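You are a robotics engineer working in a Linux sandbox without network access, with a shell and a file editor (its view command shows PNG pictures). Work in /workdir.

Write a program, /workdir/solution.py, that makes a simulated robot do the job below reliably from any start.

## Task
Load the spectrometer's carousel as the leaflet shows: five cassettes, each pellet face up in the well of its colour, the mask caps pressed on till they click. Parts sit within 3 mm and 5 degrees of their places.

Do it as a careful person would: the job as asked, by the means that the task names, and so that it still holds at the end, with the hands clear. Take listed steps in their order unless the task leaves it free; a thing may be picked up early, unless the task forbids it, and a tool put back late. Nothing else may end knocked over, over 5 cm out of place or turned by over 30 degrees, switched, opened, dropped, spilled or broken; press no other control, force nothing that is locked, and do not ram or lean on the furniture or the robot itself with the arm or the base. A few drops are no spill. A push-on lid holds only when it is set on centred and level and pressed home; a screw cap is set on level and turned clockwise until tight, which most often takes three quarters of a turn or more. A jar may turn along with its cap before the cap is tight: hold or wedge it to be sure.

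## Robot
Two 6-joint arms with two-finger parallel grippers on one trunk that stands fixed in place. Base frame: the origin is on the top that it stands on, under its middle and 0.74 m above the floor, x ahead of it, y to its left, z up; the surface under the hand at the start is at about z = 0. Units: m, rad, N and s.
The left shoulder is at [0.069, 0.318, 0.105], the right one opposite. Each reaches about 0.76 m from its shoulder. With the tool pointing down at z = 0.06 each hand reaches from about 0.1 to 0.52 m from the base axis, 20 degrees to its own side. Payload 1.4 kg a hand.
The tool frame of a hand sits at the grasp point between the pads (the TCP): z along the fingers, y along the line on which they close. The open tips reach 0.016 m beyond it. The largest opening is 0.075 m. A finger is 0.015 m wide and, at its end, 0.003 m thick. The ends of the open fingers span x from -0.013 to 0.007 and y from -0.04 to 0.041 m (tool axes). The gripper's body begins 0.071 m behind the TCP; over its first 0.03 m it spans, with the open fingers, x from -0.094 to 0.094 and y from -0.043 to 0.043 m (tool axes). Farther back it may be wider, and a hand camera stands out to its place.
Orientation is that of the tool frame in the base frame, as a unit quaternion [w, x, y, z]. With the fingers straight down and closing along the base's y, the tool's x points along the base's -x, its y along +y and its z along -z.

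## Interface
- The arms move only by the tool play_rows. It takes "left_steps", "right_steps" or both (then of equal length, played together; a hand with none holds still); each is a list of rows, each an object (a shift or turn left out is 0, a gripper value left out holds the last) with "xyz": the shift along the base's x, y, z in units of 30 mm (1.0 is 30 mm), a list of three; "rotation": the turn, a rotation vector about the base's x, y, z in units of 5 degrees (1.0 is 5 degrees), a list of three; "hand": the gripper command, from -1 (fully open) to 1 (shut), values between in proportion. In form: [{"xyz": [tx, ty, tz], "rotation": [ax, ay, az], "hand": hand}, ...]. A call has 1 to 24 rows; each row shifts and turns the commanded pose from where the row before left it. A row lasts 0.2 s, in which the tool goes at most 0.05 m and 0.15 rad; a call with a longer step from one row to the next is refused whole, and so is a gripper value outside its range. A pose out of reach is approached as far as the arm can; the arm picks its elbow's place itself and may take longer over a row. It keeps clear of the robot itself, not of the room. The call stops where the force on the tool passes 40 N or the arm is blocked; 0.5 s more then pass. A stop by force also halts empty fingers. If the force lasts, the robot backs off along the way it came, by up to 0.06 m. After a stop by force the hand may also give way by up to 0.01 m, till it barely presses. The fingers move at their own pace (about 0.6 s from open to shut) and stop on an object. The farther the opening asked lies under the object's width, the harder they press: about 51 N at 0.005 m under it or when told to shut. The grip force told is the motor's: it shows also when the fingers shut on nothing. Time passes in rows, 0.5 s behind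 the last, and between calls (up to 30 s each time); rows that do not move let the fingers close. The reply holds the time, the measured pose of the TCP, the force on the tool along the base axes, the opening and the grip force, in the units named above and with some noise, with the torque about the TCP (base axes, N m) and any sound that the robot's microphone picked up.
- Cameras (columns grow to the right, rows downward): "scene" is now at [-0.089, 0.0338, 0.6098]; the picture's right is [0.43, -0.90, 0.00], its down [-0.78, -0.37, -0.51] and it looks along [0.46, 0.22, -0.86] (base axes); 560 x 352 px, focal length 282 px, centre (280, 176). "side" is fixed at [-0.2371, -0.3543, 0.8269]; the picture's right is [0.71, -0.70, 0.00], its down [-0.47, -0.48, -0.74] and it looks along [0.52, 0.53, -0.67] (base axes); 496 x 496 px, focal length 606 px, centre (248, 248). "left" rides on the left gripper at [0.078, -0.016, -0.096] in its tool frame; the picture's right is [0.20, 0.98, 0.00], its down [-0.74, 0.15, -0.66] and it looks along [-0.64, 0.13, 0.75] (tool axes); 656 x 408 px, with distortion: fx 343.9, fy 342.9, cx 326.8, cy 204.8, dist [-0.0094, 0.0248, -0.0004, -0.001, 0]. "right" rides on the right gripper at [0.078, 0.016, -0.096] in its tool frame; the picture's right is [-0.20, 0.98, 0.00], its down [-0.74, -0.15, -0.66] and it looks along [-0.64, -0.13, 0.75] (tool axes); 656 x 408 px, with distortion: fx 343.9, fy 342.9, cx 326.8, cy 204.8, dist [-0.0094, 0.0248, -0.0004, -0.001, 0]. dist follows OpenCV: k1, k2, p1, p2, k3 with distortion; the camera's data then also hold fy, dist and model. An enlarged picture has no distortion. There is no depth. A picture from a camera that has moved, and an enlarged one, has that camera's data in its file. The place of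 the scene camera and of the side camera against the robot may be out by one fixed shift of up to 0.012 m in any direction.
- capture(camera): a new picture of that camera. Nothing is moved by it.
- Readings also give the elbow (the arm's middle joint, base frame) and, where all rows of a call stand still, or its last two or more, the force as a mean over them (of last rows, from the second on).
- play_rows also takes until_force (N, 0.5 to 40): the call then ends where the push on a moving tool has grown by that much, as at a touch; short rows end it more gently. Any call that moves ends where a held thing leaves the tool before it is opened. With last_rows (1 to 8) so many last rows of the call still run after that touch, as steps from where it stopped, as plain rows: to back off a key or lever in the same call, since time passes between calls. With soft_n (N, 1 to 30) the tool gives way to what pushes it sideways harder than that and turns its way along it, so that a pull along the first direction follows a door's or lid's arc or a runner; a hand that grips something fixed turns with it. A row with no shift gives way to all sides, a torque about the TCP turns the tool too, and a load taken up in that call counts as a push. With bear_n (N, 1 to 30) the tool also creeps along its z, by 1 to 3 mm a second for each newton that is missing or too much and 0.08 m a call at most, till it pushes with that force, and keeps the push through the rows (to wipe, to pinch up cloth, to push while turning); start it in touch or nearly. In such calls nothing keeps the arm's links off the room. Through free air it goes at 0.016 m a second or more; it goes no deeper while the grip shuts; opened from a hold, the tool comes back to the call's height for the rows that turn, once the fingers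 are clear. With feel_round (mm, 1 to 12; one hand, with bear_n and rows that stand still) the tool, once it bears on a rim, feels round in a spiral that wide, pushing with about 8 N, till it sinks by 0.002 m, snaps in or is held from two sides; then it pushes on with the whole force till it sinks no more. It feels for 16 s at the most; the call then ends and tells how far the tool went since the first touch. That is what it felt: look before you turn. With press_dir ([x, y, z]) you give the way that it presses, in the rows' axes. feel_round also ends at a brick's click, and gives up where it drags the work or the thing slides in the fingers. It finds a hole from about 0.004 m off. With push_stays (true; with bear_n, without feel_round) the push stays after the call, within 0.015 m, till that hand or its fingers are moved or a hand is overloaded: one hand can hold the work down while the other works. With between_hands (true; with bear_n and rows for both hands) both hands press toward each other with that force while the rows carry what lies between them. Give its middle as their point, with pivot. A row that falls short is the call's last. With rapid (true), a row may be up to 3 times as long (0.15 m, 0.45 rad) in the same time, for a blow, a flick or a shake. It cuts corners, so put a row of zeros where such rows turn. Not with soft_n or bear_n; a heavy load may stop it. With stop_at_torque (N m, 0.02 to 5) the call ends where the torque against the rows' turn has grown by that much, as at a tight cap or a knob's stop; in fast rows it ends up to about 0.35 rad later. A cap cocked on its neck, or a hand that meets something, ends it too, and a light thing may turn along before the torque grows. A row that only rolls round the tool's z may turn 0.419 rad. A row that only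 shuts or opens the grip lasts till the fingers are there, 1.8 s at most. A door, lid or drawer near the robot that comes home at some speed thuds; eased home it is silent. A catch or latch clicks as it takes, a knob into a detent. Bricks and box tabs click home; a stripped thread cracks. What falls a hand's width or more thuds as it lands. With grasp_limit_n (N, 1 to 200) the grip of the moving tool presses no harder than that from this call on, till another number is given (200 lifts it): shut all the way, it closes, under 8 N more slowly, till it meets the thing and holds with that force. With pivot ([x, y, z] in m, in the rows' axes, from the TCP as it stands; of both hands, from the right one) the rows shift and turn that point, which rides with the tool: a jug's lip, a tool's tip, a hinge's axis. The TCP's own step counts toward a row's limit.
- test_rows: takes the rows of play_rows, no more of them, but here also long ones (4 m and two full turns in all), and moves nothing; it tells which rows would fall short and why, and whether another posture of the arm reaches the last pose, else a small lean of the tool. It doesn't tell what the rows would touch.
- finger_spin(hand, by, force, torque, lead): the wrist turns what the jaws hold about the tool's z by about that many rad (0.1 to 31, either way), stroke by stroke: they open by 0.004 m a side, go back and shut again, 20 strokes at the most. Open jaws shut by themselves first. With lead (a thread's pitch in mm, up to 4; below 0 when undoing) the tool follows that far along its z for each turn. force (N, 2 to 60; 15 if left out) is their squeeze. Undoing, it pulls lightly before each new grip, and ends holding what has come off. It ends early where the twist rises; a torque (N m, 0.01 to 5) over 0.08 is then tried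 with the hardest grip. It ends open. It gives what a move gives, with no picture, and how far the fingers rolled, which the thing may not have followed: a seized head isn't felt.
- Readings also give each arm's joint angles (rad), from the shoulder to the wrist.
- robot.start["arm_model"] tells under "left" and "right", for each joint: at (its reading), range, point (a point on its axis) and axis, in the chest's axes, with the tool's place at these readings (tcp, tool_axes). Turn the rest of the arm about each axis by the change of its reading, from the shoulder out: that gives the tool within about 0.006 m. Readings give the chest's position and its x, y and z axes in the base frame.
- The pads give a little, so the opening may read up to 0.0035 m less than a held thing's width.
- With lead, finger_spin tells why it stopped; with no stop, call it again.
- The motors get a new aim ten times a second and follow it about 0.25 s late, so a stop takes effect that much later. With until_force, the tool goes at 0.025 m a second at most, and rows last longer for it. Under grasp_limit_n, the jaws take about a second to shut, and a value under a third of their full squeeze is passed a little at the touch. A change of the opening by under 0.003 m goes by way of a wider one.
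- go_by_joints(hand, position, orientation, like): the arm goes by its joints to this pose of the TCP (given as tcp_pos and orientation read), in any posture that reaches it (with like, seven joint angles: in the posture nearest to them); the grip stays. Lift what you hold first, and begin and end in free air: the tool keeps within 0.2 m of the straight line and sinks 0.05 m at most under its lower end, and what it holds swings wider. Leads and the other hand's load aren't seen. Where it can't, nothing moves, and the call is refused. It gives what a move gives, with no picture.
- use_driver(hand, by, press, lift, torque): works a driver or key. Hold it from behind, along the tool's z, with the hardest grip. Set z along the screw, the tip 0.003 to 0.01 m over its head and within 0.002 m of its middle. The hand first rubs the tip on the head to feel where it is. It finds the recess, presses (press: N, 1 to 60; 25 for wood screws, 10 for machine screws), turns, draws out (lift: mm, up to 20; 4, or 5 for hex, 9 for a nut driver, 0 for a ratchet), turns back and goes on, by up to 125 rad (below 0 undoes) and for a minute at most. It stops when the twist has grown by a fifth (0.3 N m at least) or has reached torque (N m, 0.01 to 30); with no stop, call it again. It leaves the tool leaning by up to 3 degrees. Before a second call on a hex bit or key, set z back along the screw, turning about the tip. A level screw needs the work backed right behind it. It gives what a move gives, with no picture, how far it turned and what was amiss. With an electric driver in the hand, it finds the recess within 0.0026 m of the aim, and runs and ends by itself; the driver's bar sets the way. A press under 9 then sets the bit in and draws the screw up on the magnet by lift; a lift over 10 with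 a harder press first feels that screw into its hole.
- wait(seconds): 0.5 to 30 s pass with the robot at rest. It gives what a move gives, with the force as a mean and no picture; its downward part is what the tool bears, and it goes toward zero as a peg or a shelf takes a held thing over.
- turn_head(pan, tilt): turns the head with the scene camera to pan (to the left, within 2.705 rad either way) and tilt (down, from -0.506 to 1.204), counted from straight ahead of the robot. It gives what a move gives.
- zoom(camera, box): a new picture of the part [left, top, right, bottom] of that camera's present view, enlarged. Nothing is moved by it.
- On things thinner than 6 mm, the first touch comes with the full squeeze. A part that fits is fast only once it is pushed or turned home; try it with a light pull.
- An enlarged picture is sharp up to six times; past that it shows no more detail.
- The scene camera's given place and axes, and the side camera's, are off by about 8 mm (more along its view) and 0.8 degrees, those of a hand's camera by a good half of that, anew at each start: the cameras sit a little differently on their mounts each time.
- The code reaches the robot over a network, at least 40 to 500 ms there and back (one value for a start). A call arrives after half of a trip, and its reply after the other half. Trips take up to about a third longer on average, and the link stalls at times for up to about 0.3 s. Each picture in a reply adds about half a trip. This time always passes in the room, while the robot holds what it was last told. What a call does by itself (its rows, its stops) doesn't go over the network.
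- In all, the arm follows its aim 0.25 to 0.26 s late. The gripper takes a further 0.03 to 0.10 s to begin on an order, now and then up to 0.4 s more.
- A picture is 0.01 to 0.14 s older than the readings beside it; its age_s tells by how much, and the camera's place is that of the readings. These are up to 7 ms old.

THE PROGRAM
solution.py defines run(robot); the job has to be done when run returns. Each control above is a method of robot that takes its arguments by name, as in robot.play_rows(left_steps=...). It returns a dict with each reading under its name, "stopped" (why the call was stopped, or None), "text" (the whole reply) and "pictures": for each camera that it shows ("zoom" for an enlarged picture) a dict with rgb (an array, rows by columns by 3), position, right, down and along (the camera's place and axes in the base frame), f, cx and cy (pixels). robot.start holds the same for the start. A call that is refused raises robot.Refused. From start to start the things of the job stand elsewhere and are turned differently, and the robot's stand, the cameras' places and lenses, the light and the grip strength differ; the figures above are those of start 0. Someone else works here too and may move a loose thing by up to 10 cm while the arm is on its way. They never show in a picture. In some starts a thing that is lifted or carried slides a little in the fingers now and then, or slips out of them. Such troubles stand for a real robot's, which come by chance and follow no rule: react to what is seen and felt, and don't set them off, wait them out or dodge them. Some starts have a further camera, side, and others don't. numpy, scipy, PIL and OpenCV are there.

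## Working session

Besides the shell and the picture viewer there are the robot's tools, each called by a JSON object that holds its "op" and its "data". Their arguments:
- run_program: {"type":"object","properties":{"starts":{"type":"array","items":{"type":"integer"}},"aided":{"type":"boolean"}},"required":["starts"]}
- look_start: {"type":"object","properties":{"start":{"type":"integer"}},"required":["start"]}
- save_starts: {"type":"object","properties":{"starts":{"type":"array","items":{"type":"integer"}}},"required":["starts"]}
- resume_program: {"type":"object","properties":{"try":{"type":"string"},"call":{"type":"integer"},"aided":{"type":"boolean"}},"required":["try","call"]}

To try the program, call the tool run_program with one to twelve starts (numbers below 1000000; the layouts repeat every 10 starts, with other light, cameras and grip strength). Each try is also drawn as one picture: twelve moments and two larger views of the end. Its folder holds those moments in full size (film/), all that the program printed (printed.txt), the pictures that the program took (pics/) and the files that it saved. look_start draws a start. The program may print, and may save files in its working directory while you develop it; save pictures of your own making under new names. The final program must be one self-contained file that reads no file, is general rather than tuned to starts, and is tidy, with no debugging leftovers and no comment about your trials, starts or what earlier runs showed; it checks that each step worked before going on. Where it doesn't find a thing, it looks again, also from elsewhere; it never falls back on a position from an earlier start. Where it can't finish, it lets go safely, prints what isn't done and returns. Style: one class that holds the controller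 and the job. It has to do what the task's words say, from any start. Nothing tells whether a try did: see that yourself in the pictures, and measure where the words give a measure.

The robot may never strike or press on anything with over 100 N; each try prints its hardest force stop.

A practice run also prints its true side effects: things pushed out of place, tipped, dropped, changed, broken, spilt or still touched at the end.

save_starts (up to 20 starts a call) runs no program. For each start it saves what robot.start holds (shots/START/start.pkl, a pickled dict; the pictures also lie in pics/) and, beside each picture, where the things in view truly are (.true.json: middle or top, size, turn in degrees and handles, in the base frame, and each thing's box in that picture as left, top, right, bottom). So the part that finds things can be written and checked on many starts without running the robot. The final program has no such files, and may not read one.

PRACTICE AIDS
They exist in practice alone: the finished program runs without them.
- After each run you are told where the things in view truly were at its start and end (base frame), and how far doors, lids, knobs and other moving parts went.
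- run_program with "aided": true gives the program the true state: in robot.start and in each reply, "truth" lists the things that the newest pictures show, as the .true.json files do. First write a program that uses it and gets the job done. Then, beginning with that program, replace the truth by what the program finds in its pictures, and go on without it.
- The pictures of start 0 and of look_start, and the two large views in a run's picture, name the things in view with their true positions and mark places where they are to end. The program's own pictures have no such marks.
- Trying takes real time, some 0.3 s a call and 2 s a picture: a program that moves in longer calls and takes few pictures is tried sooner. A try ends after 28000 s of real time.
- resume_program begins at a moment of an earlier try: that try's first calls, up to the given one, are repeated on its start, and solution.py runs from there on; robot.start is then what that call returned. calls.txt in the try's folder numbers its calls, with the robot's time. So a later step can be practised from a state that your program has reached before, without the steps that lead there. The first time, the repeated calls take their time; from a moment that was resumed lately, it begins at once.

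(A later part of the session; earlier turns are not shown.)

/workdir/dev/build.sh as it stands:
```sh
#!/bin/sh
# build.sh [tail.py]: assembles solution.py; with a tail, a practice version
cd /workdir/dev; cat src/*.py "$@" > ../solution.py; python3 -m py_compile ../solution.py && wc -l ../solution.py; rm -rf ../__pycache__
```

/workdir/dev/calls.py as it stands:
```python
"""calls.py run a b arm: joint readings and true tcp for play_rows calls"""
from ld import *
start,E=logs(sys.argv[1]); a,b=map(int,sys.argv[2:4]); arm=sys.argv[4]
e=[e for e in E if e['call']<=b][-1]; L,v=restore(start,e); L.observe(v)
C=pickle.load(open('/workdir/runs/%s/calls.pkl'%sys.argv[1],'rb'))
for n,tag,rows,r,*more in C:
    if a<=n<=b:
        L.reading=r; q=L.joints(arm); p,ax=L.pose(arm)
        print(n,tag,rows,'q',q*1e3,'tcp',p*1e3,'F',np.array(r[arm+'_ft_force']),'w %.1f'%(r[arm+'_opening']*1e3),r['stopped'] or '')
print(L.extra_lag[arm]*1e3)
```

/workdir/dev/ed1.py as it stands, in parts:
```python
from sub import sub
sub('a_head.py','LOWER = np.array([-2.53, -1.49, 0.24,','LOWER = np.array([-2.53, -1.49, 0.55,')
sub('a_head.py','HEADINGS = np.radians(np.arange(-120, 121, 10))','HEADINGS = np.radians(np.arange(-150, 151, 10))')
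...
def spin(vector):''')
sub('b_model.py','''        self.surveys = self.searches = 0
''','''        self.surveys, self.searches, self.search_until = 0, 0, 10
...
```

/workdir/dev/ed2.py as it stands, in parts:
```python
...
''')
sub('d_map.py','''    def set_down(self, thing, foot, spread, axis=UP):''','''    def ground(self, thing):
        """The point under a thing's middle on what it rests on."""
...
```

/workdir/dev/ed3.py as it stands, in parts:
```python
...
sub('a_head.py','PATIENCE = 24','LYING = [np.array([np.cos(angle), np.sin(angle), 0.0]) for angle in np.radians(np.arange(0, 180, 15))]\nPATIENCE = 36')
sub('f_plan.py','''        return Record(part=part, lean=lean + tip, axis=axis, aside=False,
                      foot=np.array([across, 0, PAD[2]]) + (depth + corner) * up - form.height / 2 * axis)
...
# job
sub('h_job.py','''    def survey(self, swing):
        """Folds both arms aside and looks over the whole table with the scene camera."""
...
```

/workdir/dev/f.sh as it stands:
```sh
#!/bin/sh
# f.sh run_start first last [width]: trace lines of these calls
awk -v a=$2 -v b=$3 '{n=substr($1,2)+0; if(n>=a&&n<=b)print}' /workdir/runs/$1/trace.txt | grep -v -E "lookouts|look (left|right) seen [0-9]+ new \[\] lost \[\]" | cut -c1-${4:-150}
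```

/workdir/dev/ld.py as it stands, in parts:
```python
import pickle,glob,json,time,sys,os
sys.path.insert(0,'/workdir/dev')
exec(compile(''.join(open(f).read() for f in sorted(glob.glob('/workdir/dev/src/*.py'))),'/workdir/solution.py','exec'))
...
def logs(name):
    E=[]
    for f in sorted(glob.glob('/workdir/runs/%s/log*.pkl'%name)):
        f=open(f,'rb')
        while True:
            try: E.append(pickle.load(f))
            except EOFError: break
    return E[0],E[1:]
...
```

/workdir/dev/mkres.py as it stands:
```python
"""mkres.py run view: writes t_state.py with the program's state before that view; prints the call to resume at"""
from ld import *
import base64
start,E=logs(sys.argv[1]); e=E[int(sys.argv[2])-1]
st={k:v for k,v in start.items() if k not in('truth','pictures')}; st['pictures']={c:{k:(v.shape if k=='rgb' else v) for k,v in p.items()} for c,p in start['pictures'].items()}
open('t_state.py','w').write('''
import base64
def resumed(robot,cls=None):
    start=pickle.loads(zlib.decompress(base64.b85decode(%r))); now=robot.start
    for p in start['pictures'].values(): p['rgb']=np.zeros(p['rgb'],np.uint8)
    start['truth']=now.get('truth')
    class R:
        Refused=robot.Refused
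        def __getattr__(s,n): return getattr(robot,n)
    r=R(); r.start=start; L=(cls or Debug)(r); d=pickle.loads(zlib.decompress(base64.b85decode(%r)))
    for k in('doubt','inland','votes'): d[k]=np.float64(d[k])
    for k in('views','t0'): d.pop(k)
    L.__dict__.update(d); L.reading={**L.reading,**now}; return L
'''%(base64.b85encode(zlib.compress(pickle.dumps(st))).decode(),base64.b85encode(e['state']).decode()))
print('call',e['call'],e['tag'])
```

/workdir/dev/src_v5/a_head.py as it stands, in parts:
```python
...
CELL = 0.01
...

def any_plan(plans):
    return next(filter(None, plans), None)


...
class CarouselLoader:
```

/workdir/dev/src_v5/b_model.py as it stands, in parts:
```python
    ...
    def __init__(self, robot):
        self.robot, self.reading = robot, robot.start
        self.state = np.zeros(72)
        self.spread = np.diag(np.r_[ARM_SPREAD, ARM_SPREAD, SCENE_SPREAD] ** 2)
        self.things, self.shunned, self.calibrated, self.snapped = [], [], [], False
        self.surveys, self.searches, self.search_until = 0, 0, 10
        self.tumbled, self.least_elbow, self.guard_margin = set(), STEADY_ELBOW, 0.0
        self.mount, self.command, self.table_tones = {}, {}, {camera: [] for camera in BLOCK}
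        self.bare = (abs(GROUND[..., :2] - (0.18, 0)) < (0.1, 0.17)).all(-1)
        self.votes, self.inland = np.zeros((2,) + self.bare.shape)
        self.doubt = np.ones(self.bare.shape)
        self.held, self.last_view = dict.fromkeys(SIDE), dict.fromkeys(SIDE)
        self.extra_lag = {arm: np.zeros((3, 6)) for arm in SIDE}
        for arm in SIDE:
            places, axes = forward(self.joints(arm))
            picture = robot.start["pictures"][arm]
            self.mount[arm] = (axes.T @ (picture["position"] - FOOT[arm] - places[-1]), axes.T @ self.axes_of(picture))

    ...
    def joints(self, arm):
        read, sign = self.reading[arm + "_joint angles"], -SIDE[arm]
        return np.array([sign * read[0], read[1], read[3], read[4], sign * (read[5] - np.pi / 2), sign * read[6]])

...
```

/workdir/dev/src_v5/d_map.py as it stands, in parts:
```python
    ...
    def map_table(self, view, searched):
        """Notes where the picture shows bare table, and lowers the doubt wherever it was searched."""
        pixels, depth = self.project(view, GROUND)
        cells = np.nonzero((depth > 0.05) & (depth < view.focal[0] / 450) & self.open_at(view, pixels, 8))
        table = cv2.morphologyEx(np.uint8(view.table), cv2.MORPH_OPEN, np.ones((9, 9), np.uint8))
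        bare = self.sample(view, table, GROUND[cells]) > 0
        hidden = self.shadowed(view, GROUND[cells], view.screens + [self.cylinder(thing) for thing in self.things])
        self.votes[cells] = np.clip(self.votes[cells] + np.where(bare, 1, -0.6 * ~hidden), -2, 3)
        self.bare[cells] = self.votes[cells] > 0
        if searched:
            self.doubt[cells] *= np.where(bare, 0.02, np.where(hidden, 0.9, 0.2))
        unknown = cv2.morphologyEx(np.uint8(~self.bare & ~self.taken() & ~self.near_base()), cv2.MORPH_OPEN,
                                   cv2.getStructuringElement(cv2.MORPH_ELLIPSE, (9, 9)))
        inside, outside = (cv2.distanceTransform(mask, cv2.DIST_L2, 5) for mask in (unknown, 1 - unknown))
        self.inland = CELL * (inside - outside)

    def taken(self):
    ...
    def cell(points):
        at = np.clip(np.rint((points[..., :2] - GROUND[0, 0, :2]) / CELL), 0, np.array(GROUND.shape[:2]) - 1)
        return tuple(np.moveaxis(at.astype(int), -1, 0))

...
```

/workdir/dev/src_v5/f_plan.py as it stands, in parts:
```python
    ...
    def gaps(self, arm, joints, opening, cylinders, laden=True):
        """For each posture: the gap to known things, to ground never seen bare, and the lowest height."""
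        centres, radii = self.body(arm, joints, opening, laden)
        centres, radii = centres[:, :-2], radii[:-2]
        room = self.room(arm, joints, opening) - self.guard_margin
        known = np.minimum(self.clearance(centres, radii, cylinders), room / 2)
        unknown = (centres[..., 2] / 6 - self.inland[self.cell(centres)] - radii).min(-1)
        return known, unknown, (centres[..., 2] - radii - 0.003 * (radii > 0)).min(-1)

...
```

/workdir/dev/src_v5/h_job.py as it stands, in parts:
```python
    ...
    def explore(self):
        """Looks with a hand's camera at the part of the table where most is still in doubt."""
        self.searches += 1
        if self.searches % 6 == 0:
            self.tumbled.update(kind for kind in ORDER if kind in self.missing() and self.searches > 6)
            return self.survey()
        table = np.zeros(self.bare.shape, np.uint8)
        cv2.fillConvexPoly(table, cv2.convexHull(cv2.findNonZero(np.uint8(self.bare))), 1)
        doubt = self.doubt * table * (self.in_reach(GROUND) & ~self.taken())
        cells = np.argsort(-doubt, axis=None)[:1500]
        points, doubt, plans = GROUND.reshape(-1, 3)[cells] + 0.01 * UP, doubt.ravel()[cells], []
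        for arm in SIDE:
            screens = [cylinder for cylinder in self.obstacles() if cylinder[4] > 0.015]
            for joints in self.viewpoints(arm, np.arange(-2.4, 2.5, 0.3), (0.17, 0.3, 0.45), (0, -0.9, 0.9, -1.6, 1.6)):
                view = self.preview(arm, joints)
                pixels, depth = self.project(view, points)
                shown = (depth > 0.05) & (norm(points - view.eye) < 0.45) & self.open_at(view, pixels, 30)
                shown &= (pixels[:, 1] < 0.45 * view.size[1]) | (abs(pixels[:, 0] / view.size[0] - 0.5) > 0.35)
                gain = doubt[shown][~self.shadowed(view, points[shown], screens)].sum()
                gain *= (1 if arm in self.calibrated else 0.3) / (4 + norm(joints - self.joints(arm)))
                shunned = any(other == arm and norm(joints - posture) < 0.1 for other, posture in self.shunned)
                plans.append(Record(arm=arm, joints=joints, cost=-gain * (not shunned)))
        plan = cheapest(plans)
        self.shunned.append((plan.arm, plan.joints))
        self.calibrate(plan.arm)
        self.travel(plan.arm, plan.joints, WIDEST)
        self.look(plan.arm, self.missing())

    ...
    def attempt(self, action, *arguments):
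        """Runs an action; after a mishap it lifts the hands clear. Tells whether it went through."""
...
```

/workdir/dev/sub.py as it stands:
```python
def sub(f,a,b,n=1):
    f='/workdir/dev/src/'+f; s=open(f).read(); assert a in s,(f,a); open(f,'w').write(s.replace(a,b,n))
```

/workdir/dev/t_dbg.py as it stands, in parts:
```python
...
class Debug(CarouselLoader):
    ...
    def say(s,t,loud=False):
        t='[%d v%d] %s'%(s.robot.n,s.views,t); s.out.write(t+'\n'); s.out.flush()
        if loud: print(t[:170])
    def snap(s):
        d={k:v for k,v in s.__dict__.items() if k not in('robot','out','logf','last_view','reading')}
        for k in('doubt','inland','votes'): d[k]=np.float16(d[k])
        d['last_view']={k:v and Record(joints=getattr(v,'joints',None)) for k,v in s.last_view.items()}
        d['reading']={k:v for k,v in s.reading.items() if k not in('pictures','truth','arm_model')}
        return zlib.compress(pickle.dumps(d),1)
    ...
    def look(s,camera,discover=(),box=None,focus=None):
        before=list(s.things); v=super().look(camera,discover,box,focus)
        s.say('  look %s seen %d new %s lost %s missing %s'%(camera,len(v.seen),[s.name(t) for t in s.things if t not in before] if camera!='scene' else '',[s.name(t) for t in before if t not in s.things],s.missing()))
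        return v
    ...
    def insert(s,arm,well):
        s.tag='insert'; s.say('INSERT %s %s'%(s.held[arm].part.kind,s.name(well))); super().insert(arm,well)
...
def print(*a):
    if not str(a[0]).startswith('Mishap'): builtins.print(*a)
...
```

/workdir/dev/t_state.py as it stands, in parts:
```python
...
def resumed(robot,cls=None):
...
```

```bash
cd /workdir/dev; cat > /tmp/ed.py <<'E'
import sys; sys.path.insert(0,'/workdir/dev')
from sub import sub
sub('d_map.py','''        inside, outside = (cv2.distanceTransform(mask, cv2.DIST_L2, 5) for mask in (unknown, 1 - unknown))
        self.inland = CELL * (inside - outside)
''','''        self.table = np.zeros_like(unknown)
        cv2.fillConvexPoly(self.table, cv2.convexHull(cv2.findNonZero(np.uint8(self.bare))), 1)
        self.inland, self.off_table = depth_in(unknown), depth_in(unknown > self.table)
''')
sub('a_head.py','''def any_plan(''','''def depth_in(cells):
    """How far each cell of the map lies within a set of them; outside, it is negative."""
    inside, outside = (cv2.distanceTransform(np.uint8(mask), cv2.DIST_L2, 5) for mask in (cells != 0, cells == 0))
    return CELL * (inside - outside)


def any_plan(''')
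sub('b_model.py','''self.votes, self.inland = np.zeros((2,) + self.bare.shape)''','''self.votes, self.table, self.inland, self.off_table = np.zeros((4,) + self.bare.shape)''')
sub('h_job.py','''        table = np.zeros(self.bare.shape, np.uint8)
        cv2.fillConvexPoly(table, cv2.convexHull(cv2.findNonZero(np.uint8(self.bare))), 1)
        doubt = self.doubt * table *''','''        doubt = self.doubt * self.table *''')
sub('f_plan.py','''        """For each posture: the gap to known things, to ground never seen bare, and the lowest height."""
''','''        """For each posture: the gap to known things, to ground never seen bare, and the lowest height.

        What stands unknown on the table is taken to taper upward; beyond its edges there may be walls.
        """
''')
sub('f_plan.py','''        unknown = (centres[..., 2] / 6 - self.inland[self.cell(centres)] - radii).min(-1)
''','''        cells = self.cell(centres)
        unknown = (np.minimum(centres[..., 2] / 6 - self.inland[cells], -0.01 - self.off_table[cells]) - radii).min(-1)
''')
sub('../t_dbg.py',"for k in('doubt','inland','votes')","for k in('doubt','inland','votes','off_table')")
sub('../ld.py',"    for k in('doubt','inland','votes'): d[k]=np.float64(d[k])\n","    for k in('doubt','inland','votes','off_table'): d[k]=np.float64(d.get(k,d['inland']*0-1))\n")
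sub('../mkres.py',"    for k in('doubt','inland','votes'): d[k]=np.float64(d[k])\n","    for k in('doubt','inland','votes','off_table'): d[k]=np.float64(d.get(k,d['inland']*0-1))\n")
E
python3 /tmp/ed.py; ./f.sh 037_start64 555 680 170; echo; ./f.sh 037_start66 590 640 170
```

```text
[560 v79]   settle [ 4.1 -8.6  4.8] -> [-2.2  2.7 -3.7] in 6
[570 v79]   settle [ 2.4 -8.7  4.3] -> [-2.3  3.3 -3.7] in 9
[570 v79] RECOVER RuntimeError: the hand doesn't come to rest at a cap
[571 v79] PICK left cap[ 124.  -123.9] cost 0.3 lean 0.30 open 69 q [-82.  26.  93.  42.   2.  -2.]
[574 v80]   sight [0.1 0.  0. ] q 0.94 
[583 v80]   settle [ 0.7 -9.   2.5] -> [-0.8  6.3 -5.5] in 8
[593 v80]   settle [ 0.1 -7.9  2.7] -> [-0.4  6.4 -4.4] in 9
[593 v80] RECOVER RuntimeError: the hand doesn't come to rest at a cap
[594 v80] PICK left cap[  34.4 -171.3] cost 1.0 lean 0.50 open 69 q [-98.  29.  88.  38. -18. -43.]
[599 v81]   sight [-0.2 -0.4  0. ] q 0.94 
[607 v81]   settle [ 0.4 -8.5  2.7] -> [ 0.2  6.6 -1. ] in 7
[617 v81]   settle [ 2.4 -6.8  2. ] -> [ 0.1  6.4 -4.8] in 9
[617 v81] RECOVER RuntimeError: the hand doesn't come to rest at a cap
[618 v81] PICK left cap[ 180.6 -221.6] cost 0.8 lean 0.50 open 69 q [-73.  45.  63.  47.  22.  38.]
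[624 v81] RECOVER RuntimeError: right hand would fall short: row 7, 8, 9 (row 7: the arm would meet the other arm; short by 0.007 m and 0.017 rad; no clear posture reache
[624 v81] PICK left cap[281.2  22.6] cost 0.6 lean 0.30 open 69 q [-52.  12. 113.  39.  -7. -32.]
[630 v81] RECOVER RuntimeError: the left arm stopped: it fell short
[630 v81] PICK left cap[ 124.1 -124.2] cost 0.8 lean 0.50 open 69 q [-78.  19. 104.  29.  18.  28.]
[636 v81] RECOVER RuntimeError: right hand would fall short: row 8, 9, 10 (row 8: the arm would meet the other arm; short by 0.012 m and 0.0 rad; no clear posture reaches
[636 v81] PICK left cap[  34.2 -171.7] cost 3.4 lean 0.30 open 69 q [-95.  37.  73.  53.  -9. -42.]
[641 v82]   sight [-0. -0.  0.] q 0.92 
[644 v82]   settle [ 0.1 -4.2 -0.1] -> [-0.5 -0.7 -0.7] in 2
[648 v82]   settle [ 1.5 -5.5 -0.2] -> [-0.9 -0.4  0.3] in 3
[651 v82]   held w 53.5 foot err [-0.5  0.   0.4]
[651 v82] INSERT cap orange well[377.5 125.4]
[656 v83]   hold dfoot [1.4 0.1 0.2] daxis [-0.5  0.   0.1] at [403.9 104.8 113.7] 
[664 v83]   settle [ 3.8 -2.1  0. ] -> [-0.4  0.7 -0.1] in 7
[665 v83]   entered [-1.1  0.8 14.3] (mouth 21)
[666 v83]   settle [-0.1 -0.3 -1.1] -> [ 0.1 -0.4  0. ] in 0
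[667 v83]   entered [-0.6  0.   3.9] (mouth 8)
[667 v83]   before press: snapped False body truth[374. 132.  38.] tilt 0
[668 v83]    ~ play_rows ['heard: snap']
[670 v83]   seated [-1.3 -0.1 -0.8] snap True F [-0.1, 0.2, 8.5] 
[674 v84]   check off [-0.6  0. ] lean [ 0.2 -0.1] q 0.94 
[674 v84] PICK left cap[ 180.6 -221.7] cost 0.4 lean 0.40 open 69 q [-79.  46.  59.  50.  -6. -22.]
[679 v85]   sight [ 0.1 -0.6  0. ] q 0.96 truth[ 179. -216.   15.] tilt 0
[680 v85]   settle [-1.4  0.7 -1.5] -> [-1.4  0.7 -1.5] in 0

[593 v89]   check off [-1.9  0.1] lean [-1.   0.3] q 0.96 truth[300. 240.  68.] tilt 0
[593 v89] PICK left cap[-80.9  71.8] cost 1.8 lean 0.50 open 69 q [-127.   -7.  134.   40.  -24.  -56.]
[598 v90]   sight [ 1.7 -0.   0. ] q 0.94 
[600 v90]   settle [-2.  -3.4  0.4] -> [ 0.5 -0.2 -0.6] in 1
[602 v90]   settle [-1.3 -2.4 -0.5] -> [-1.3 -0.3  0.2] in 1
[604 v90]   held w 53.7 foot err [0.2 0.  0.2]
[604 v90] INSERT cap black well[433.3 268.2]
[611 v92] RECOVER RuntimeError: the cap in the fingers isn't recognised
[611 v92] INSERT cap black well[433.3 268.2]
[617 v94] RECOVER RuntimeError: the cap in the fingers isn't recognised
[617 v94] INSERT cap black well[433.3 268.2]
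[623 v96] RECOVER RuntimeError: the cap in the fingers isn't recognised
[623 v96] ASIDE
[623 v96]   spot [450. 450.   0.] axis [0. 0. 1.] fall 0.00 lean 0.50 0.3s
[632 v98] PICK left cap[202.7  77.4] cost 0.1 lean 0.30 open 69 q [-56.  -2. 129.  39.   1.  -0.]
[635 v99]   sight [0.1 0.1 0. ] q 0.89 
[637 v99]   settle [ 1.7 -3.8  0.1] -> [-0.1 -0.9  1.8] in 1
[640 v99]   settle [ 1.1 -3.5  0. ] -> [ 0.9 -0.8 -0.3] in 2
```

```bash
cd /workdir/dev; export OMP_NUM_THREADS=1 OPENBLAS_NUM_THREADS=1; ./f.sh 037_start64 520 556 170; python3 calls.py 037_start64 550 595 left | cut -c1-170; python3 tv.py 037_start66 91 92 94
```

```text
[521 v77]   hold dfoot [ 0.6 -0.1 -0.5] daxis [-0.3  0.   0.1] at [469.2 175.1 116.8] 
[531 v77]   settle [ 2.4 -5.1  1.5] -> [-4.9  1.3 -0.8] in 9
[532 v77]   entered [-5.4  0.6 19.1] (mouth 21)
[542 v77]   settle [ 2.8 -5.8  8.3] -> [-4.4  1.4 -0.7] in 9
[543 v77]   entered [-4.8  1.9  7.9] (mouth 8)
[543 v77]   before press: snapped False body truth[434. 191.  38.] tilt 1
[545 v77]    ~ play_rows ['heard: snap']
[546 v77]   seated [-2.5 -2.7  0.1] snap True F [-3.3, 2.8, 6.3] 
[550 v78]   check off [ 0.1 -1. ] lean [ 0.3 -0. ] q 0.93 
[550 v78] PICK left cap[281.2  22.6] cost 0.3 lean 0.40 open 69 q [-51.   6. 121.  28.   2.  -2.]
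[553 v79]   sight [-0. -0.  0.] q 0.94 
552 pick 15 q [-899.    61.  1936.   695.    34.8  -35. ] tcp [276.2  21.3  80.5] F [-1.1  2.9 -0.6] w 68.9 
554 pick 12 q [-897.    96.  1998.   602.    34.8  -33. ] tcp [278.7  20.2  55.8] F [ 2.1 -2.4  0.7] w 68.9 
555 pick 4 q [-899.   126.  1998.   656.    18.8  -33. ] tcp [271.5  32.9  43.9] F [ 1.1 -0.6  0. ] w 68.9 
556 pick 3 q [-899.   117.  1998.   653.    18.8  -31. ] tcp [272.3  31.9  46.8] F [ 0.7 -1.2  1.4] w 68.9 
557 pick 3 q [-897.   117.  2000.   651.    20.8  -31. ] tcp [272.5  32.3  46.3] F [-0.4  1.4  0.7] w 68.9 
558 pick 3 q [-899.   115.  2000.   646.    25.8  -33. ] tcp [272.   30.3  47.1] F [ 0.  -0.6  1.7] w 68.9 
559 pick 3 q [-899.   115.  2000.   646.    20.8  -33. ] tcp [272.7  30.8  47.1] F [ 0.4 -1.1  0.8] w 68.9 
560 pick 3 q [-899.   113.  2000.   646.    20.8  -33. ] tcp [272.7  30.7  47.8] F [1.  0.  1.3] w 68.9 
561 pick 11 q [-901.   124.  2063.   511.    36.8  -35. ] tcp [277.1  20.2  32.6] F [-0.3  1.3  0.7] w 68.9 
562 pick 4 q [-901.   152.  2063.   564.    20.8  -33. ] tcp [270.3  33.6  21.5] F [-0.9 -0.3  1. ] w 68.9 
563 pick 3 q [-899.   141.  2063.   557.    17.8  -33. ] tcp [272.8  32.2  25.2] F [-0.3  0.3  0.8] w 68.9 
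564 pick 3 q [-899.   140.  2063.   559.    22.8  -33. ] tcp [271.9  32.   25.4] F [-0.8  1.6  0.7] w 68.9 
565 pick 3 q [-901.   140.  2063.   552.    22.8  -33. ] tcp [272.4  30.3  25.7] F [-0.2 -0.4  1.1] w 68.9 
566 pick 3 q [-901.   140.  2063.   552.    17.8  -33. ] tcp [273.   30.8  25.7] F [-0.4 -0.7  0.9] w 68.9 
567 pick 3 q [-901.   140.  2063.   553.    17.8  -33. ] tcp [272.9  31.   25.7] F [-0.2  0.4  0.9] w 68.9 
568 pick 3 q [-901.   140.  2065.   552.    17.8  -33. ] tcp [272.6  31.4  25.2] F [ 0.3 -0.4  1.3] w 68.9 
569 pick 3 q [-901.   140.  2065.   552.    17.8  -33. ] tcp [272.6  31.4  25.2] F [-1.   1.8  0.6] w 68.9 
570 pick 3 q [-901.   140.  2065.   552.    17.8  -33. ] tcp [272.6  31.4  25.2] F [-1.7  1.1  1.1] w 68.9 
571 pick 9 q [-899.    94.  1890.   770.    18.8  -31. ] tcp [275.1  27.2  80. ] F [-0.4  1.5 -0.3] w 68.9 
573 pick 12 q [-1429.    443.   1431.    920.     45.8   -26. ] tcp [ 120.7 -122.6   75. ] F [-1.   1.7 -0.6] w 68.9 
575 pick 11 q [-1426.    456.   1497.    831.     38.8   -28. ] tcp [ 123.9 -125.1   53.9] F [-0.1 -1.7  0.5] w 68.9 
576 pick 4 q [-1428.    487.   1497.    890.     36.8   -26. ] tcp [ 121.7 -109.4   40.7] F [ 0.7 -3.4  0.4] w 68.9 
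577 pick 3 q [-1428.    471.   1497.    883.     34.8   -26. ] tcp [ 122.2 -112.    46.9] F [-0.1  0.2  1.3] w 68.9 
578 pick 3 q [-1426.    471.   1499.    883.     32.8   -26. ] tcp [ 123.3 -111.2   46.4] F [-0.6  0.8  2.1] w 68.9 
579 pick 3 q [-1428.    471.   1499.    885.     38.8   -26. ] tcp [ 121.4 -111.    46.4] F [-0.7  1.1  0.1] w 68.9 
580 pick 3 q [-1428.    471.   1499.    883.     32.8   -26. ] tcp [ 122.4 -111.3   46.4] F [-0.6  0.   1.9] w 68.9 
581 pick 3 q [-1428.    471.   1499.    881.     32.8   -26. ] tcp [ 122.5 -111.8   46.4] F [-0.3  1.7  0.2] w 68.9 
582 pick 3 q [-1426.    471.   1499.    885.     34.8   -26. ] tcp [ 122.9 -110.8   46.4] F [-0.4  2.8  0.1] w 68.9 
583 pick 3 q [-1426.    471.   1499.    885.     36.8   -26. ] tcp [ 122.5 -110.9   46.4] F [-0.5  1.2  0.5] w 68.9 
584 pick 11 q [-1426.    469.   1569.    745.     43.8   -30. ] tcp [ 123.4 -124.    31.4] F [ 0.8  1.8 -0.6] w 68.9 
585 pick 3 q [-1428.    501.   1569.    801.     39.8   -28. ] tcp [ 121.5 -108.1   17.8] F [-0.7  0.9 -1.8] w 68.9 
586 pick 3 q [-1428.    483.   1569.    796.     36.8   -28. ] tcp [ 122.2 -110.7   24.8] F [-1.   4.  -0.6] w 68.9 
587 pick 3 q [-1428.    483.   1569.    792.     32.8   -28. ] tcp [ 123.  -111.6   24.9] F [-0.4  2.6  0. ] w 68.9 
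588 pick 3 q [-1428.    483.   1569.    792.     36.8   -28. ] tcp [ 122.3 -111.7   24.9] F [-0.4  2.8  0.1] w 68.9 
589 pick 3 q [-1428.    483.   1569.    798.     32.8   -28. ] tcp [ 122.8 -110.2   24.8] F [-1.4  3.3  1.3] w 68.9 
590 pick 3 q [-1428.    483.   1569.    798.     32.8   -28. ] tcp [ 122.8 -110.2   24.8] F [-0.9  4.2 -0.8] w 68.9 
591 pick 3 q [-1426.    483.   1569.    796.     38.8   -28. ] tcp [ 122.6 -110.7   24.8] F [-2.1  4.7  0.1] w 68.9 
592 pick 3 q [-1428.    483.   1569.    796.     36.8   -28. ] tcp [ 122.2 -110.7   24.8] F [-1.2  2.2 -0.6] w 68.9 
593 pick 3 q [-1428.    483.   1569.    796.     32.8   -28. ] tcp [ 122.8 -110.6   24.8] F [-0.1  2.8 -0.1] w 68.9 
594 pick 9 q [-1426.    463.   1375.   1005.     34.8   -23. ] tcp [ 122.8 -115.8   80.6] F [-0.5  3.2  0.9] w 68.9 
[[  0.    0.    0.    0.    0.    0. ]
 [  0.   -3.    0.  -10.8  14.2   0. ]
 [  0.   20.    0.   20.   -8.    0. ]]
```

View /tmp/a.png

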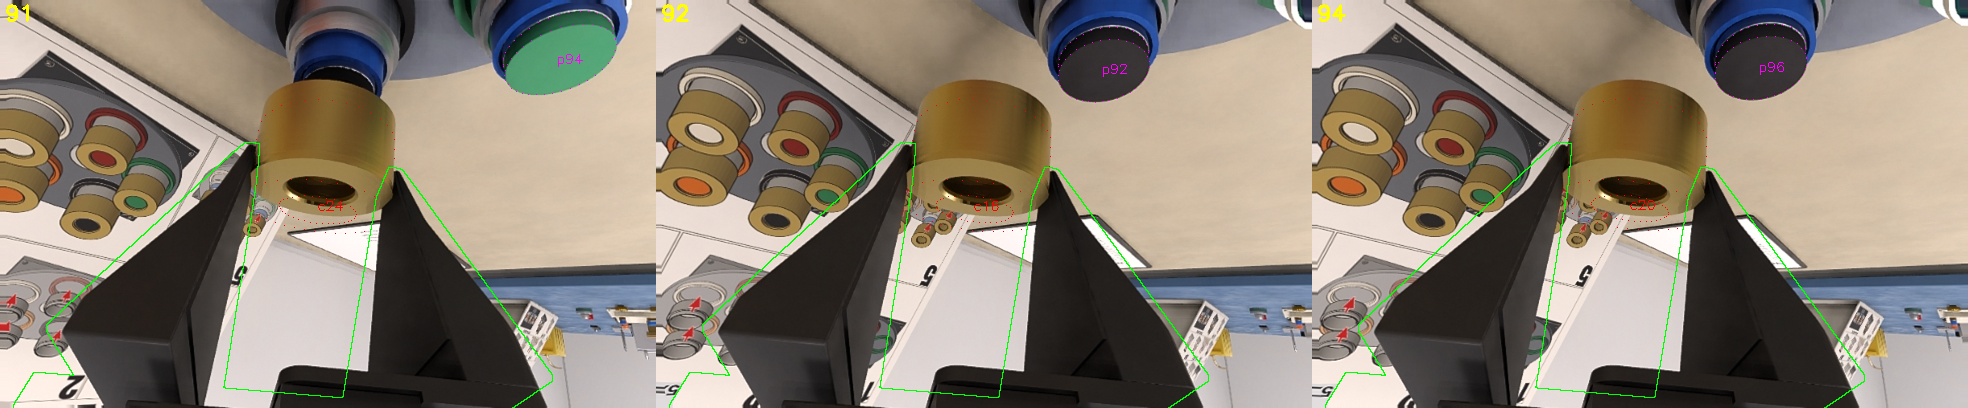

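```bash
cd /workdir/dev; export OMP_NUM_THREADS=1 OPENBLAS_NUM_THREADS=1; ./f.sh 037_start64 425 521 150; cat > y4.py <<'E'
from ld import *
start,E=logs(sys.argv[1])
for i,e in enumerate(E):
    if e['cam']=='scene': continue
    d=pickle.loads(zlib.decompress(e['state'])); L=CarouselLoader(Record(start=start)); L.reading=d['reading']; a=e['cam']
    if i>=int(sys.argv[2]): print(i+1,e['call'],e['tag'],a,'cmd-q',(d['command'][a]-L.joints(a))*1e3,'lag',d['extra_lag'][a][1:,[1,3,4]].ravel()*1e3)
E
python3 y4.py 037_start64 62
```

```text
[427 v67]   sight [ 0.1 -0.4  0. ] q 0.98 truth[ 65. 113.   6.] tilt 0
[429 v67]   settle [ 0.6 -3.8  0.8] -> [-1.  -2.   0.3] in 1
[434 v67]   settle [ 0.  -4.6  0.7] -> [-0.3 -0.5  0.1] in 4
[436 v67]   held w 30.3 foot err [-0.5  0.  -0.4]
[436 v67] INSERT pellet green well[398.5 256.9]
[439 v68]   hold dfoot [ 0.4  0.  -0.3] daxis [-0.9  0.   0.4] at [430.3 251.9  93.6] truth[428. 259.  93.] tilt 0
[446 v68]   settle [ 4.2 -1.6  2.4] -> [-0.5 -0.4 -0.1] in 6
[447 v68]   entered [-0.7 -1.1  1.3] (mouth 3)
[448 v68]   seated [-0.7 -1.8  1.3] snap False F [-3.5, 0.8, -0.7] truth[395. 264.  69.] tilt 1
[452 v69]   check off [-0.4 -0.1] lean [-0.   0.2] q 0.96 truth[396. 264.  68.] tilt 0
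[452 v69] PICK left white pellet[201.5 195.9] cost 0.3 lean 0.20 open 45 q [-34. -23. 146.  46.  -4. -30.]
[455 v70]   sight [ 0.1 -0.2  0. ] q 0.89 truth[199. 202.   6.] tilt 0
[457 v70]   settle [ 4.4 -3.3  1.1] -> [-0.7  0.2 -1.2] in 1
[459 v70]   settle [ 3.8 -4.4  0.4] -> [-0.8 -0.7  0.2] in 1
[461 v70]   held w 30.4 foot err [-0.3  0.   0.2]
[461 v70] INSERT pellet white well[304.2 162.8]
[464 v71]   hold dfoot [ 0.2  0.3 -0.2] daxis [ 0.1  0.  -0. ] at [330.7 145.1  92.5] truth[329. 152.  93.] tilt 0
[466 v71]   settle [ 4.3 -2.4  1.6] -> [-0.2  0.  -0. ] in 1
[467 v71]   entered [-0.5  0.9 -0.4] (mouth 3)
[468 v71]   seated [-0.5  0.9 -0.4] snap False F [-2.8, 1.6, 0.0] truth[303. 170.  68.] tilt 1
[472 v72]   check off [0.1 0.5] lean [0.3 0.1] q 1.00 truth[302. 170.  68.] tilt 0
[472 v72] PICK left red pellet[ 71.9 -56.7] cost 4.0 lean 0.50 open 45 q [-81.  25.  97.  66.  29. 109.]
[476 v73]   sight [-0.5  0.1  0. ] q 1.00 truth[ 69. -50.   6.] tilt 0
[478 v73]   settle [ 1.5 -5.6  0.2] -> [ 0.7 -0.1 -0.5] in 1
[481 v73]   settle [ 1.  -5.1  0.3] -> [ 0.3 -0.4  0.8] in 2
[483 v73]   held w 30.1 foot err [-0.5  0.   1.2]
[483 v73] INSERT pellet red well[317.1 244. ]
[487 v74]   hold dfoot [ 0.4  0.  -0.3] daxis [-0.7  0.   0.4] at [319.8 240.3  99.1] truth[317. 248.  99.] tilt 1
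[494 v74]   settle [ 3.1 -5.4  2.7] -> [-0.8  0.5 -0.3] in 6
[495 v74]   entered [-0.4  0.8 -0.1] (mouth 3)
[496 v74]   seated [ 0.3 -1.3  0.8] snap False F [-4.6, 2.7, -1.3] truth[315. 251.  68.] tilt 2
[500 v75]   check off [0.1 0.3] lean [-0.5 -0.1] q 0.96 truth[315. 252.  68.] tilt 0
[500 v75] PICK left cap[132.4  29.3] cost 0.3 lean 0.40 open 69 q [-73. -10. 135.  31.  11.  20.]
[504 v76]   sight [ 0.1 -0.1  0. ] q 0.92 
[507 v76]   settle [-0.  -8.1  3.6] -> [ 0.2  0.3 -1.3] in 2
[516 v76]   settle [-0.3 -9.1  5.1] -> [-0.5  2.3 -2.5] in 8
[518 v76]   held w 54.2 foot err [-3.6  0.  -1.3]
[518 v76] INSERT cap black well[435.7 183.5]
[521 v77]   hold dfoot [ 0.6 -0.1 -0.5] daxis [-0.3  0.   0.1] at [469.2 175.1 116.8] 
63 396 insert left cmd-q [ 1.   4.7  3.3 -3.   0.   0. ] lag [-2.3 -5.1  7.2 19.5 10.1 -2. ]
64 399 pick left cmd-q [  6.8 -15.6  15.4  -4.6  -5.5  -0.9] lag [-2.3 -5.1  7.2 19.5 10.1 -2. ]
65 413 insert left cmd-q [ 3.5  4.5 12.2  2.5 -2.7  1.6] lag [ -2.3 -10.8   6.6  19.7  12.2  -1. ]
66 424 insert left cmd-q [ 0.   9.6 -2.8 10.2 -2.  -2. ] lag [ -2.3 -10.8   6.6  19.7  13.4  -1. ]
67 427 pick left cmd-q [-12.5  -3.6   2.2   8.7  -8.1 -10.1] lag [ -2.3 -10.8   6.6  19.7  13.4  -1. ]
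68 439 insert left cmd-q [ 5.  -6.7  2.2  6.9  2.2 14.2] lag [-2.3  2.1  2.1 19.5 13.4  4.3]
69 452 insert left cmd-q [ 0.   7.1  0.4 -4.5  0.   0. ] lag [-2.3 -1.4  6.9 19.5 13.2  0.7]
70 455 pick left cmd-q [ 0.7 -2.4  5.8 -6.8 -2.1  0.2] lag [-2.3 -1.4  6.9 19.5 13.2  0.7]
71 464 insert left cmd-q [ 3.1 -8.5  2.1 10.1 -6.   8. ] lag [-3.  -2.4  6.9 19.5 13.2  3.1]
72 472 insert left cmd-q [ 3.   3.3  4.1 -3.4  0.   0. ] lag [-3.  -3.   6.9 19.5 13.2  3.1]
73 476 pick left cmd-q [ 1.1 -3.1  0.1 -0.6  2.2  5.7] lag [-3.  -3.   6.9 19.5 13.2  3.1]
74 487 insert left cmd-q [ 21.6 -10.5  24.   -8.9  21.1  10.7] lag [ 0.  -0.6 11.7 19.5 13.2  3.1]
75 500 insert left cmd-q [ 16.   -9.   16.7 -11.9  10.    5. ] lag [ 0.  -4.6 20.  19.5 20.  -0.9]
76 504 pick left cmd-q [  6.8 -22.7  27.9  -4.8   1.2   5.3] lag [ 0.  -4.6 20.  19.5 20.  -0.9]
77 521 insert left cmd-q [  9.7 -18.2  40.9 -20.6   0.6   3.9] lag [ -3.  -10.8  19.8  20.   20.   -8.9]
78 550 insert left cmd-q [  5.   -8.9  32.6 -20.    5.    0. ] lag [ -3.  -10.8  15.7  20.   20.   -5.5]
79 553 pick left cmd-q [  9.1 -12.2  35.9 -12.4   0.6   4.3] lag [ -3.  -10.8  15.7  20.   20.   -5.5]
80 574 pick left cmd-q [  1.9 -30.7  48.1 -23.2  -7.4  -3.8] lag [ -3.  -10.8  14.2  20.   20.   -8. ]
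81 599 pick left cmd-q [ -7.4 -34.9  52.2 -18.  -11.4  -4.5] lag [ -3.  -10.8  10.3  20.   20.   -7.1]
82 641 pick left cmd-q [ 1.7  0.4 -2.6 15.8 -0.   0.6] lag [ -3.  -10.8  -1.3  20.   20.   16.4]
83 656 insert left cmd-q [ 0.4  4.5 -0.4 15.7  3.5  1.6] lag [-1.4  1.3 -0.4 15.8 20.  16.4]
84 674 insert left cmd-q [ -1.6  15.7 -10.3   5.7  -1.    0.3] lag [-1.4 -4.6  5.9 15.8  8.  12.4]
85 679 pick left cmd-q [-0.7  0.  -7.8 10.6  6.5 -4.1] lag [-1.4 -4.6  5.9 15.8  8.  12.4]
86 689 insert left cmd-q [-2.7 12.2 -5.3  2.6 -4.2 -3.8] lag [-0.2 -3.7  4.4 13.8  8.  12.4]
87 692 insert left cmd-q [-1.  -8.3  7.3 -6.7  9.3 -3. ] lag [-0.2 -3.7  4.4 13.8  8.  12.4]
88 707 insert left cmd-q [-1.   9.7 -4.3  1.6 -2.   0. ] lag [-0.2 -4.4  4.5 13.8  9.2  7.4]
89 710 pick left cmd-q [ 2.2 -2.  -7.2 11.5 -4.3  1.8] lag [-0.2 -4.4  4.5 13.8  9.2  7.4]
90 718 insert left cmd-q [1.  7.3 2.9 8.1 4.9 4.4] lag [-0.2 -3.   4.5 13.8  9.2  6.4]
91 736 insert left cmd-q [-0.6  8.8 -5.6  0.9  2.  -0.6] lag [-0.2 -3.2  3.5 13.8  6.8  5.6]
92 741 pick left cmd-q [-1.7  0.1 -9.7 11.4  6.  -2.6] lag [-0.2 -3.2  3.5 13.8  6.8  5.6]
93 753 insert left cmd-q [ 1.5  6.9  1.6  4.1 -1.2  6. ] lag [-3.  -6.5  3.1 11.6  2.9  4.4]
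94 770 insert left cmd-q [-1.   5.3 -0.3 -5.   0.  -2. ] lag [-3.   0.4  3.1 11.6  2.9  4.4]
```

```bash
cd /workdir/dev; export OMP_NUM_THREADS=1 OPENBLAS_NUM_THREADS=1; python3 mkres.py 037_start64 72; cat > t_x.py <<'E'
def run(robot):
    L=resumed(robot); f=L.send; seen=set()
    def send(arm,commands,opening=None):
        try: f(arm,commands,opening)
        finally:
            odd=[l for l in L.reading['text'].split('\n') if l.split(':')[0] not in seen or 'row' in l]
            seen.update(l.split(':')[0] for l in odd)
            L.say('%s %s %s'%(L.tag,(L.command[arm]-L.joints(arm))*1e3,odd))
    L.send=send
    L.look('left')
    for k in range(3): L.attempt(L.advance)
E
./build.sh t_dbg.py t_state.py t_x.py
```

```text
call 472 insert
1960 ../solution.py
```

{"op": "resume_program", "data": {"try": "037_start64", "call": 472, "aided": true}}

```text
start 64: the program crashed; ended at 894 s after 0 calls; force stops 0; side effects: none; picture: runs/039_start64/film.png
truly, at the start (base frame, m): cassette body middle [0.487, 0.138, 0.016], turned 78.0 degrees; pellet support middle [0.51, 0.416, 0.02], turned 150.0 degrees; red ore pellet middle [0.069, -0.05, 0.006], turned 84.0 degrees; cassette body middle [0.41, 0.365, 0.016], turned -16.0 degrees; pellet support middle [0.673, 0.582, 0.02], turned 164.0 degrees; white ore pellet middle [0.199, 0.202, 0.006], turned -130.0 degrees; cassette body middle [0.212, 0.292, 0.016], turned 48.0 degrees; pellet support middle [0.674, 0.412, 0.02], turned -19.0 degrees; orange ore pellet middle [0.369, -0.151, 0.006], turned -176.0 degrees; cassette body middle [0.743, 0.47, 0.016], turned 125.0 degrees; pellet support middle [0.424, 0.515, 0.02], turned 150.0 degrees; black ore pellet middle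 [-0.117, -0.034, 0.006], turned 142.0 degrees; cassette body middle [0.406, 0.008, 0.016], turned 118.0 degrees; pellet support middle [0.515, 0.247, 0.02], turned -28.0 degrees; green ore pellet middle [0.065, 0.113, 0.006], turned 155.0 degrees; mask cap middle [0.179, -0.216, 0.015], turned -4.0 degrees
truly, at the end (base frame, m): cassette body middle [0.301, 0.17, 0.038], turned 93.0 degrees; pellet support middle [0.397, 0.267, 0.042], turned 129.0 degrees; red ore pellet middle [0.069, -0.05, 0.006], turned 84.0 degrees; cassette body middle [0.405, 0.004, 0.048], turned -56.0 degrees; pellet support middle [0.315, 0.252, 0.046], turned 126.0 degrees; white ore pellet middle [0.302, 0.17, 0.068], turned -147.0 degrees; cassette body middle [0.433, 0.191, 0.038], turned 3.0 degrees; pellet support middle [0.302, 0.171, 0.046], turned -73.0 degrees; orange ore pellet middle [0.373, 0.132, 0.064], turned -148.0 degrees; cassette body middle [0.315, 0.251, 0.038], turned 126.0 degrees; pellet support middle [0.434, 0.192, 0.046], turned 104.0 degrees; black ore pellet middle [0.434, 0.191, 0.068], turned -155.0 degrees; cassette body middle [0.407, 0.007, 0.016], turned 118.0 degrees; pellet support middle [0.373, 0.132, 0.042], turned -50.0 degrees; green ore pellet middle [0.392, 0.263, 0.066], turned -151.0 degrees; mask cap middle [0.179, -0.216, 0.015], turned -4.0 degrees
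Traceback (most recent call last):
  File "solution.py", line 1959, in run
    L.look('left')
    ~~~~~~^^^^^^^^
  File "solution.py", line 1884, in look
    before=list(s.things); v=super().look(camera,discover,box,focus)
                             ~~~~~~~~~~~~^^^^^^^^^^^^^^^^^^^^^^^^^^^
  File "solution.py", line 974, in look
    view = self.picture(camera, box)
  File "solution.py", line 1878, in picture
    st=s.snap(); v=super().picture(camera,box); pic=dict(s.robot.pic['zoom' if box else camera]); pic['png']=cv2.imencode('.png',pic.pop('rgb'))[1]
  File "solution.py", line 1876, in snap
    return zlib.compress(pickle.dumps(d),1)
                         ~~~~~~~~~~~~^^^
AttributeError: Can't get local object 'run.<locals>.send'
```

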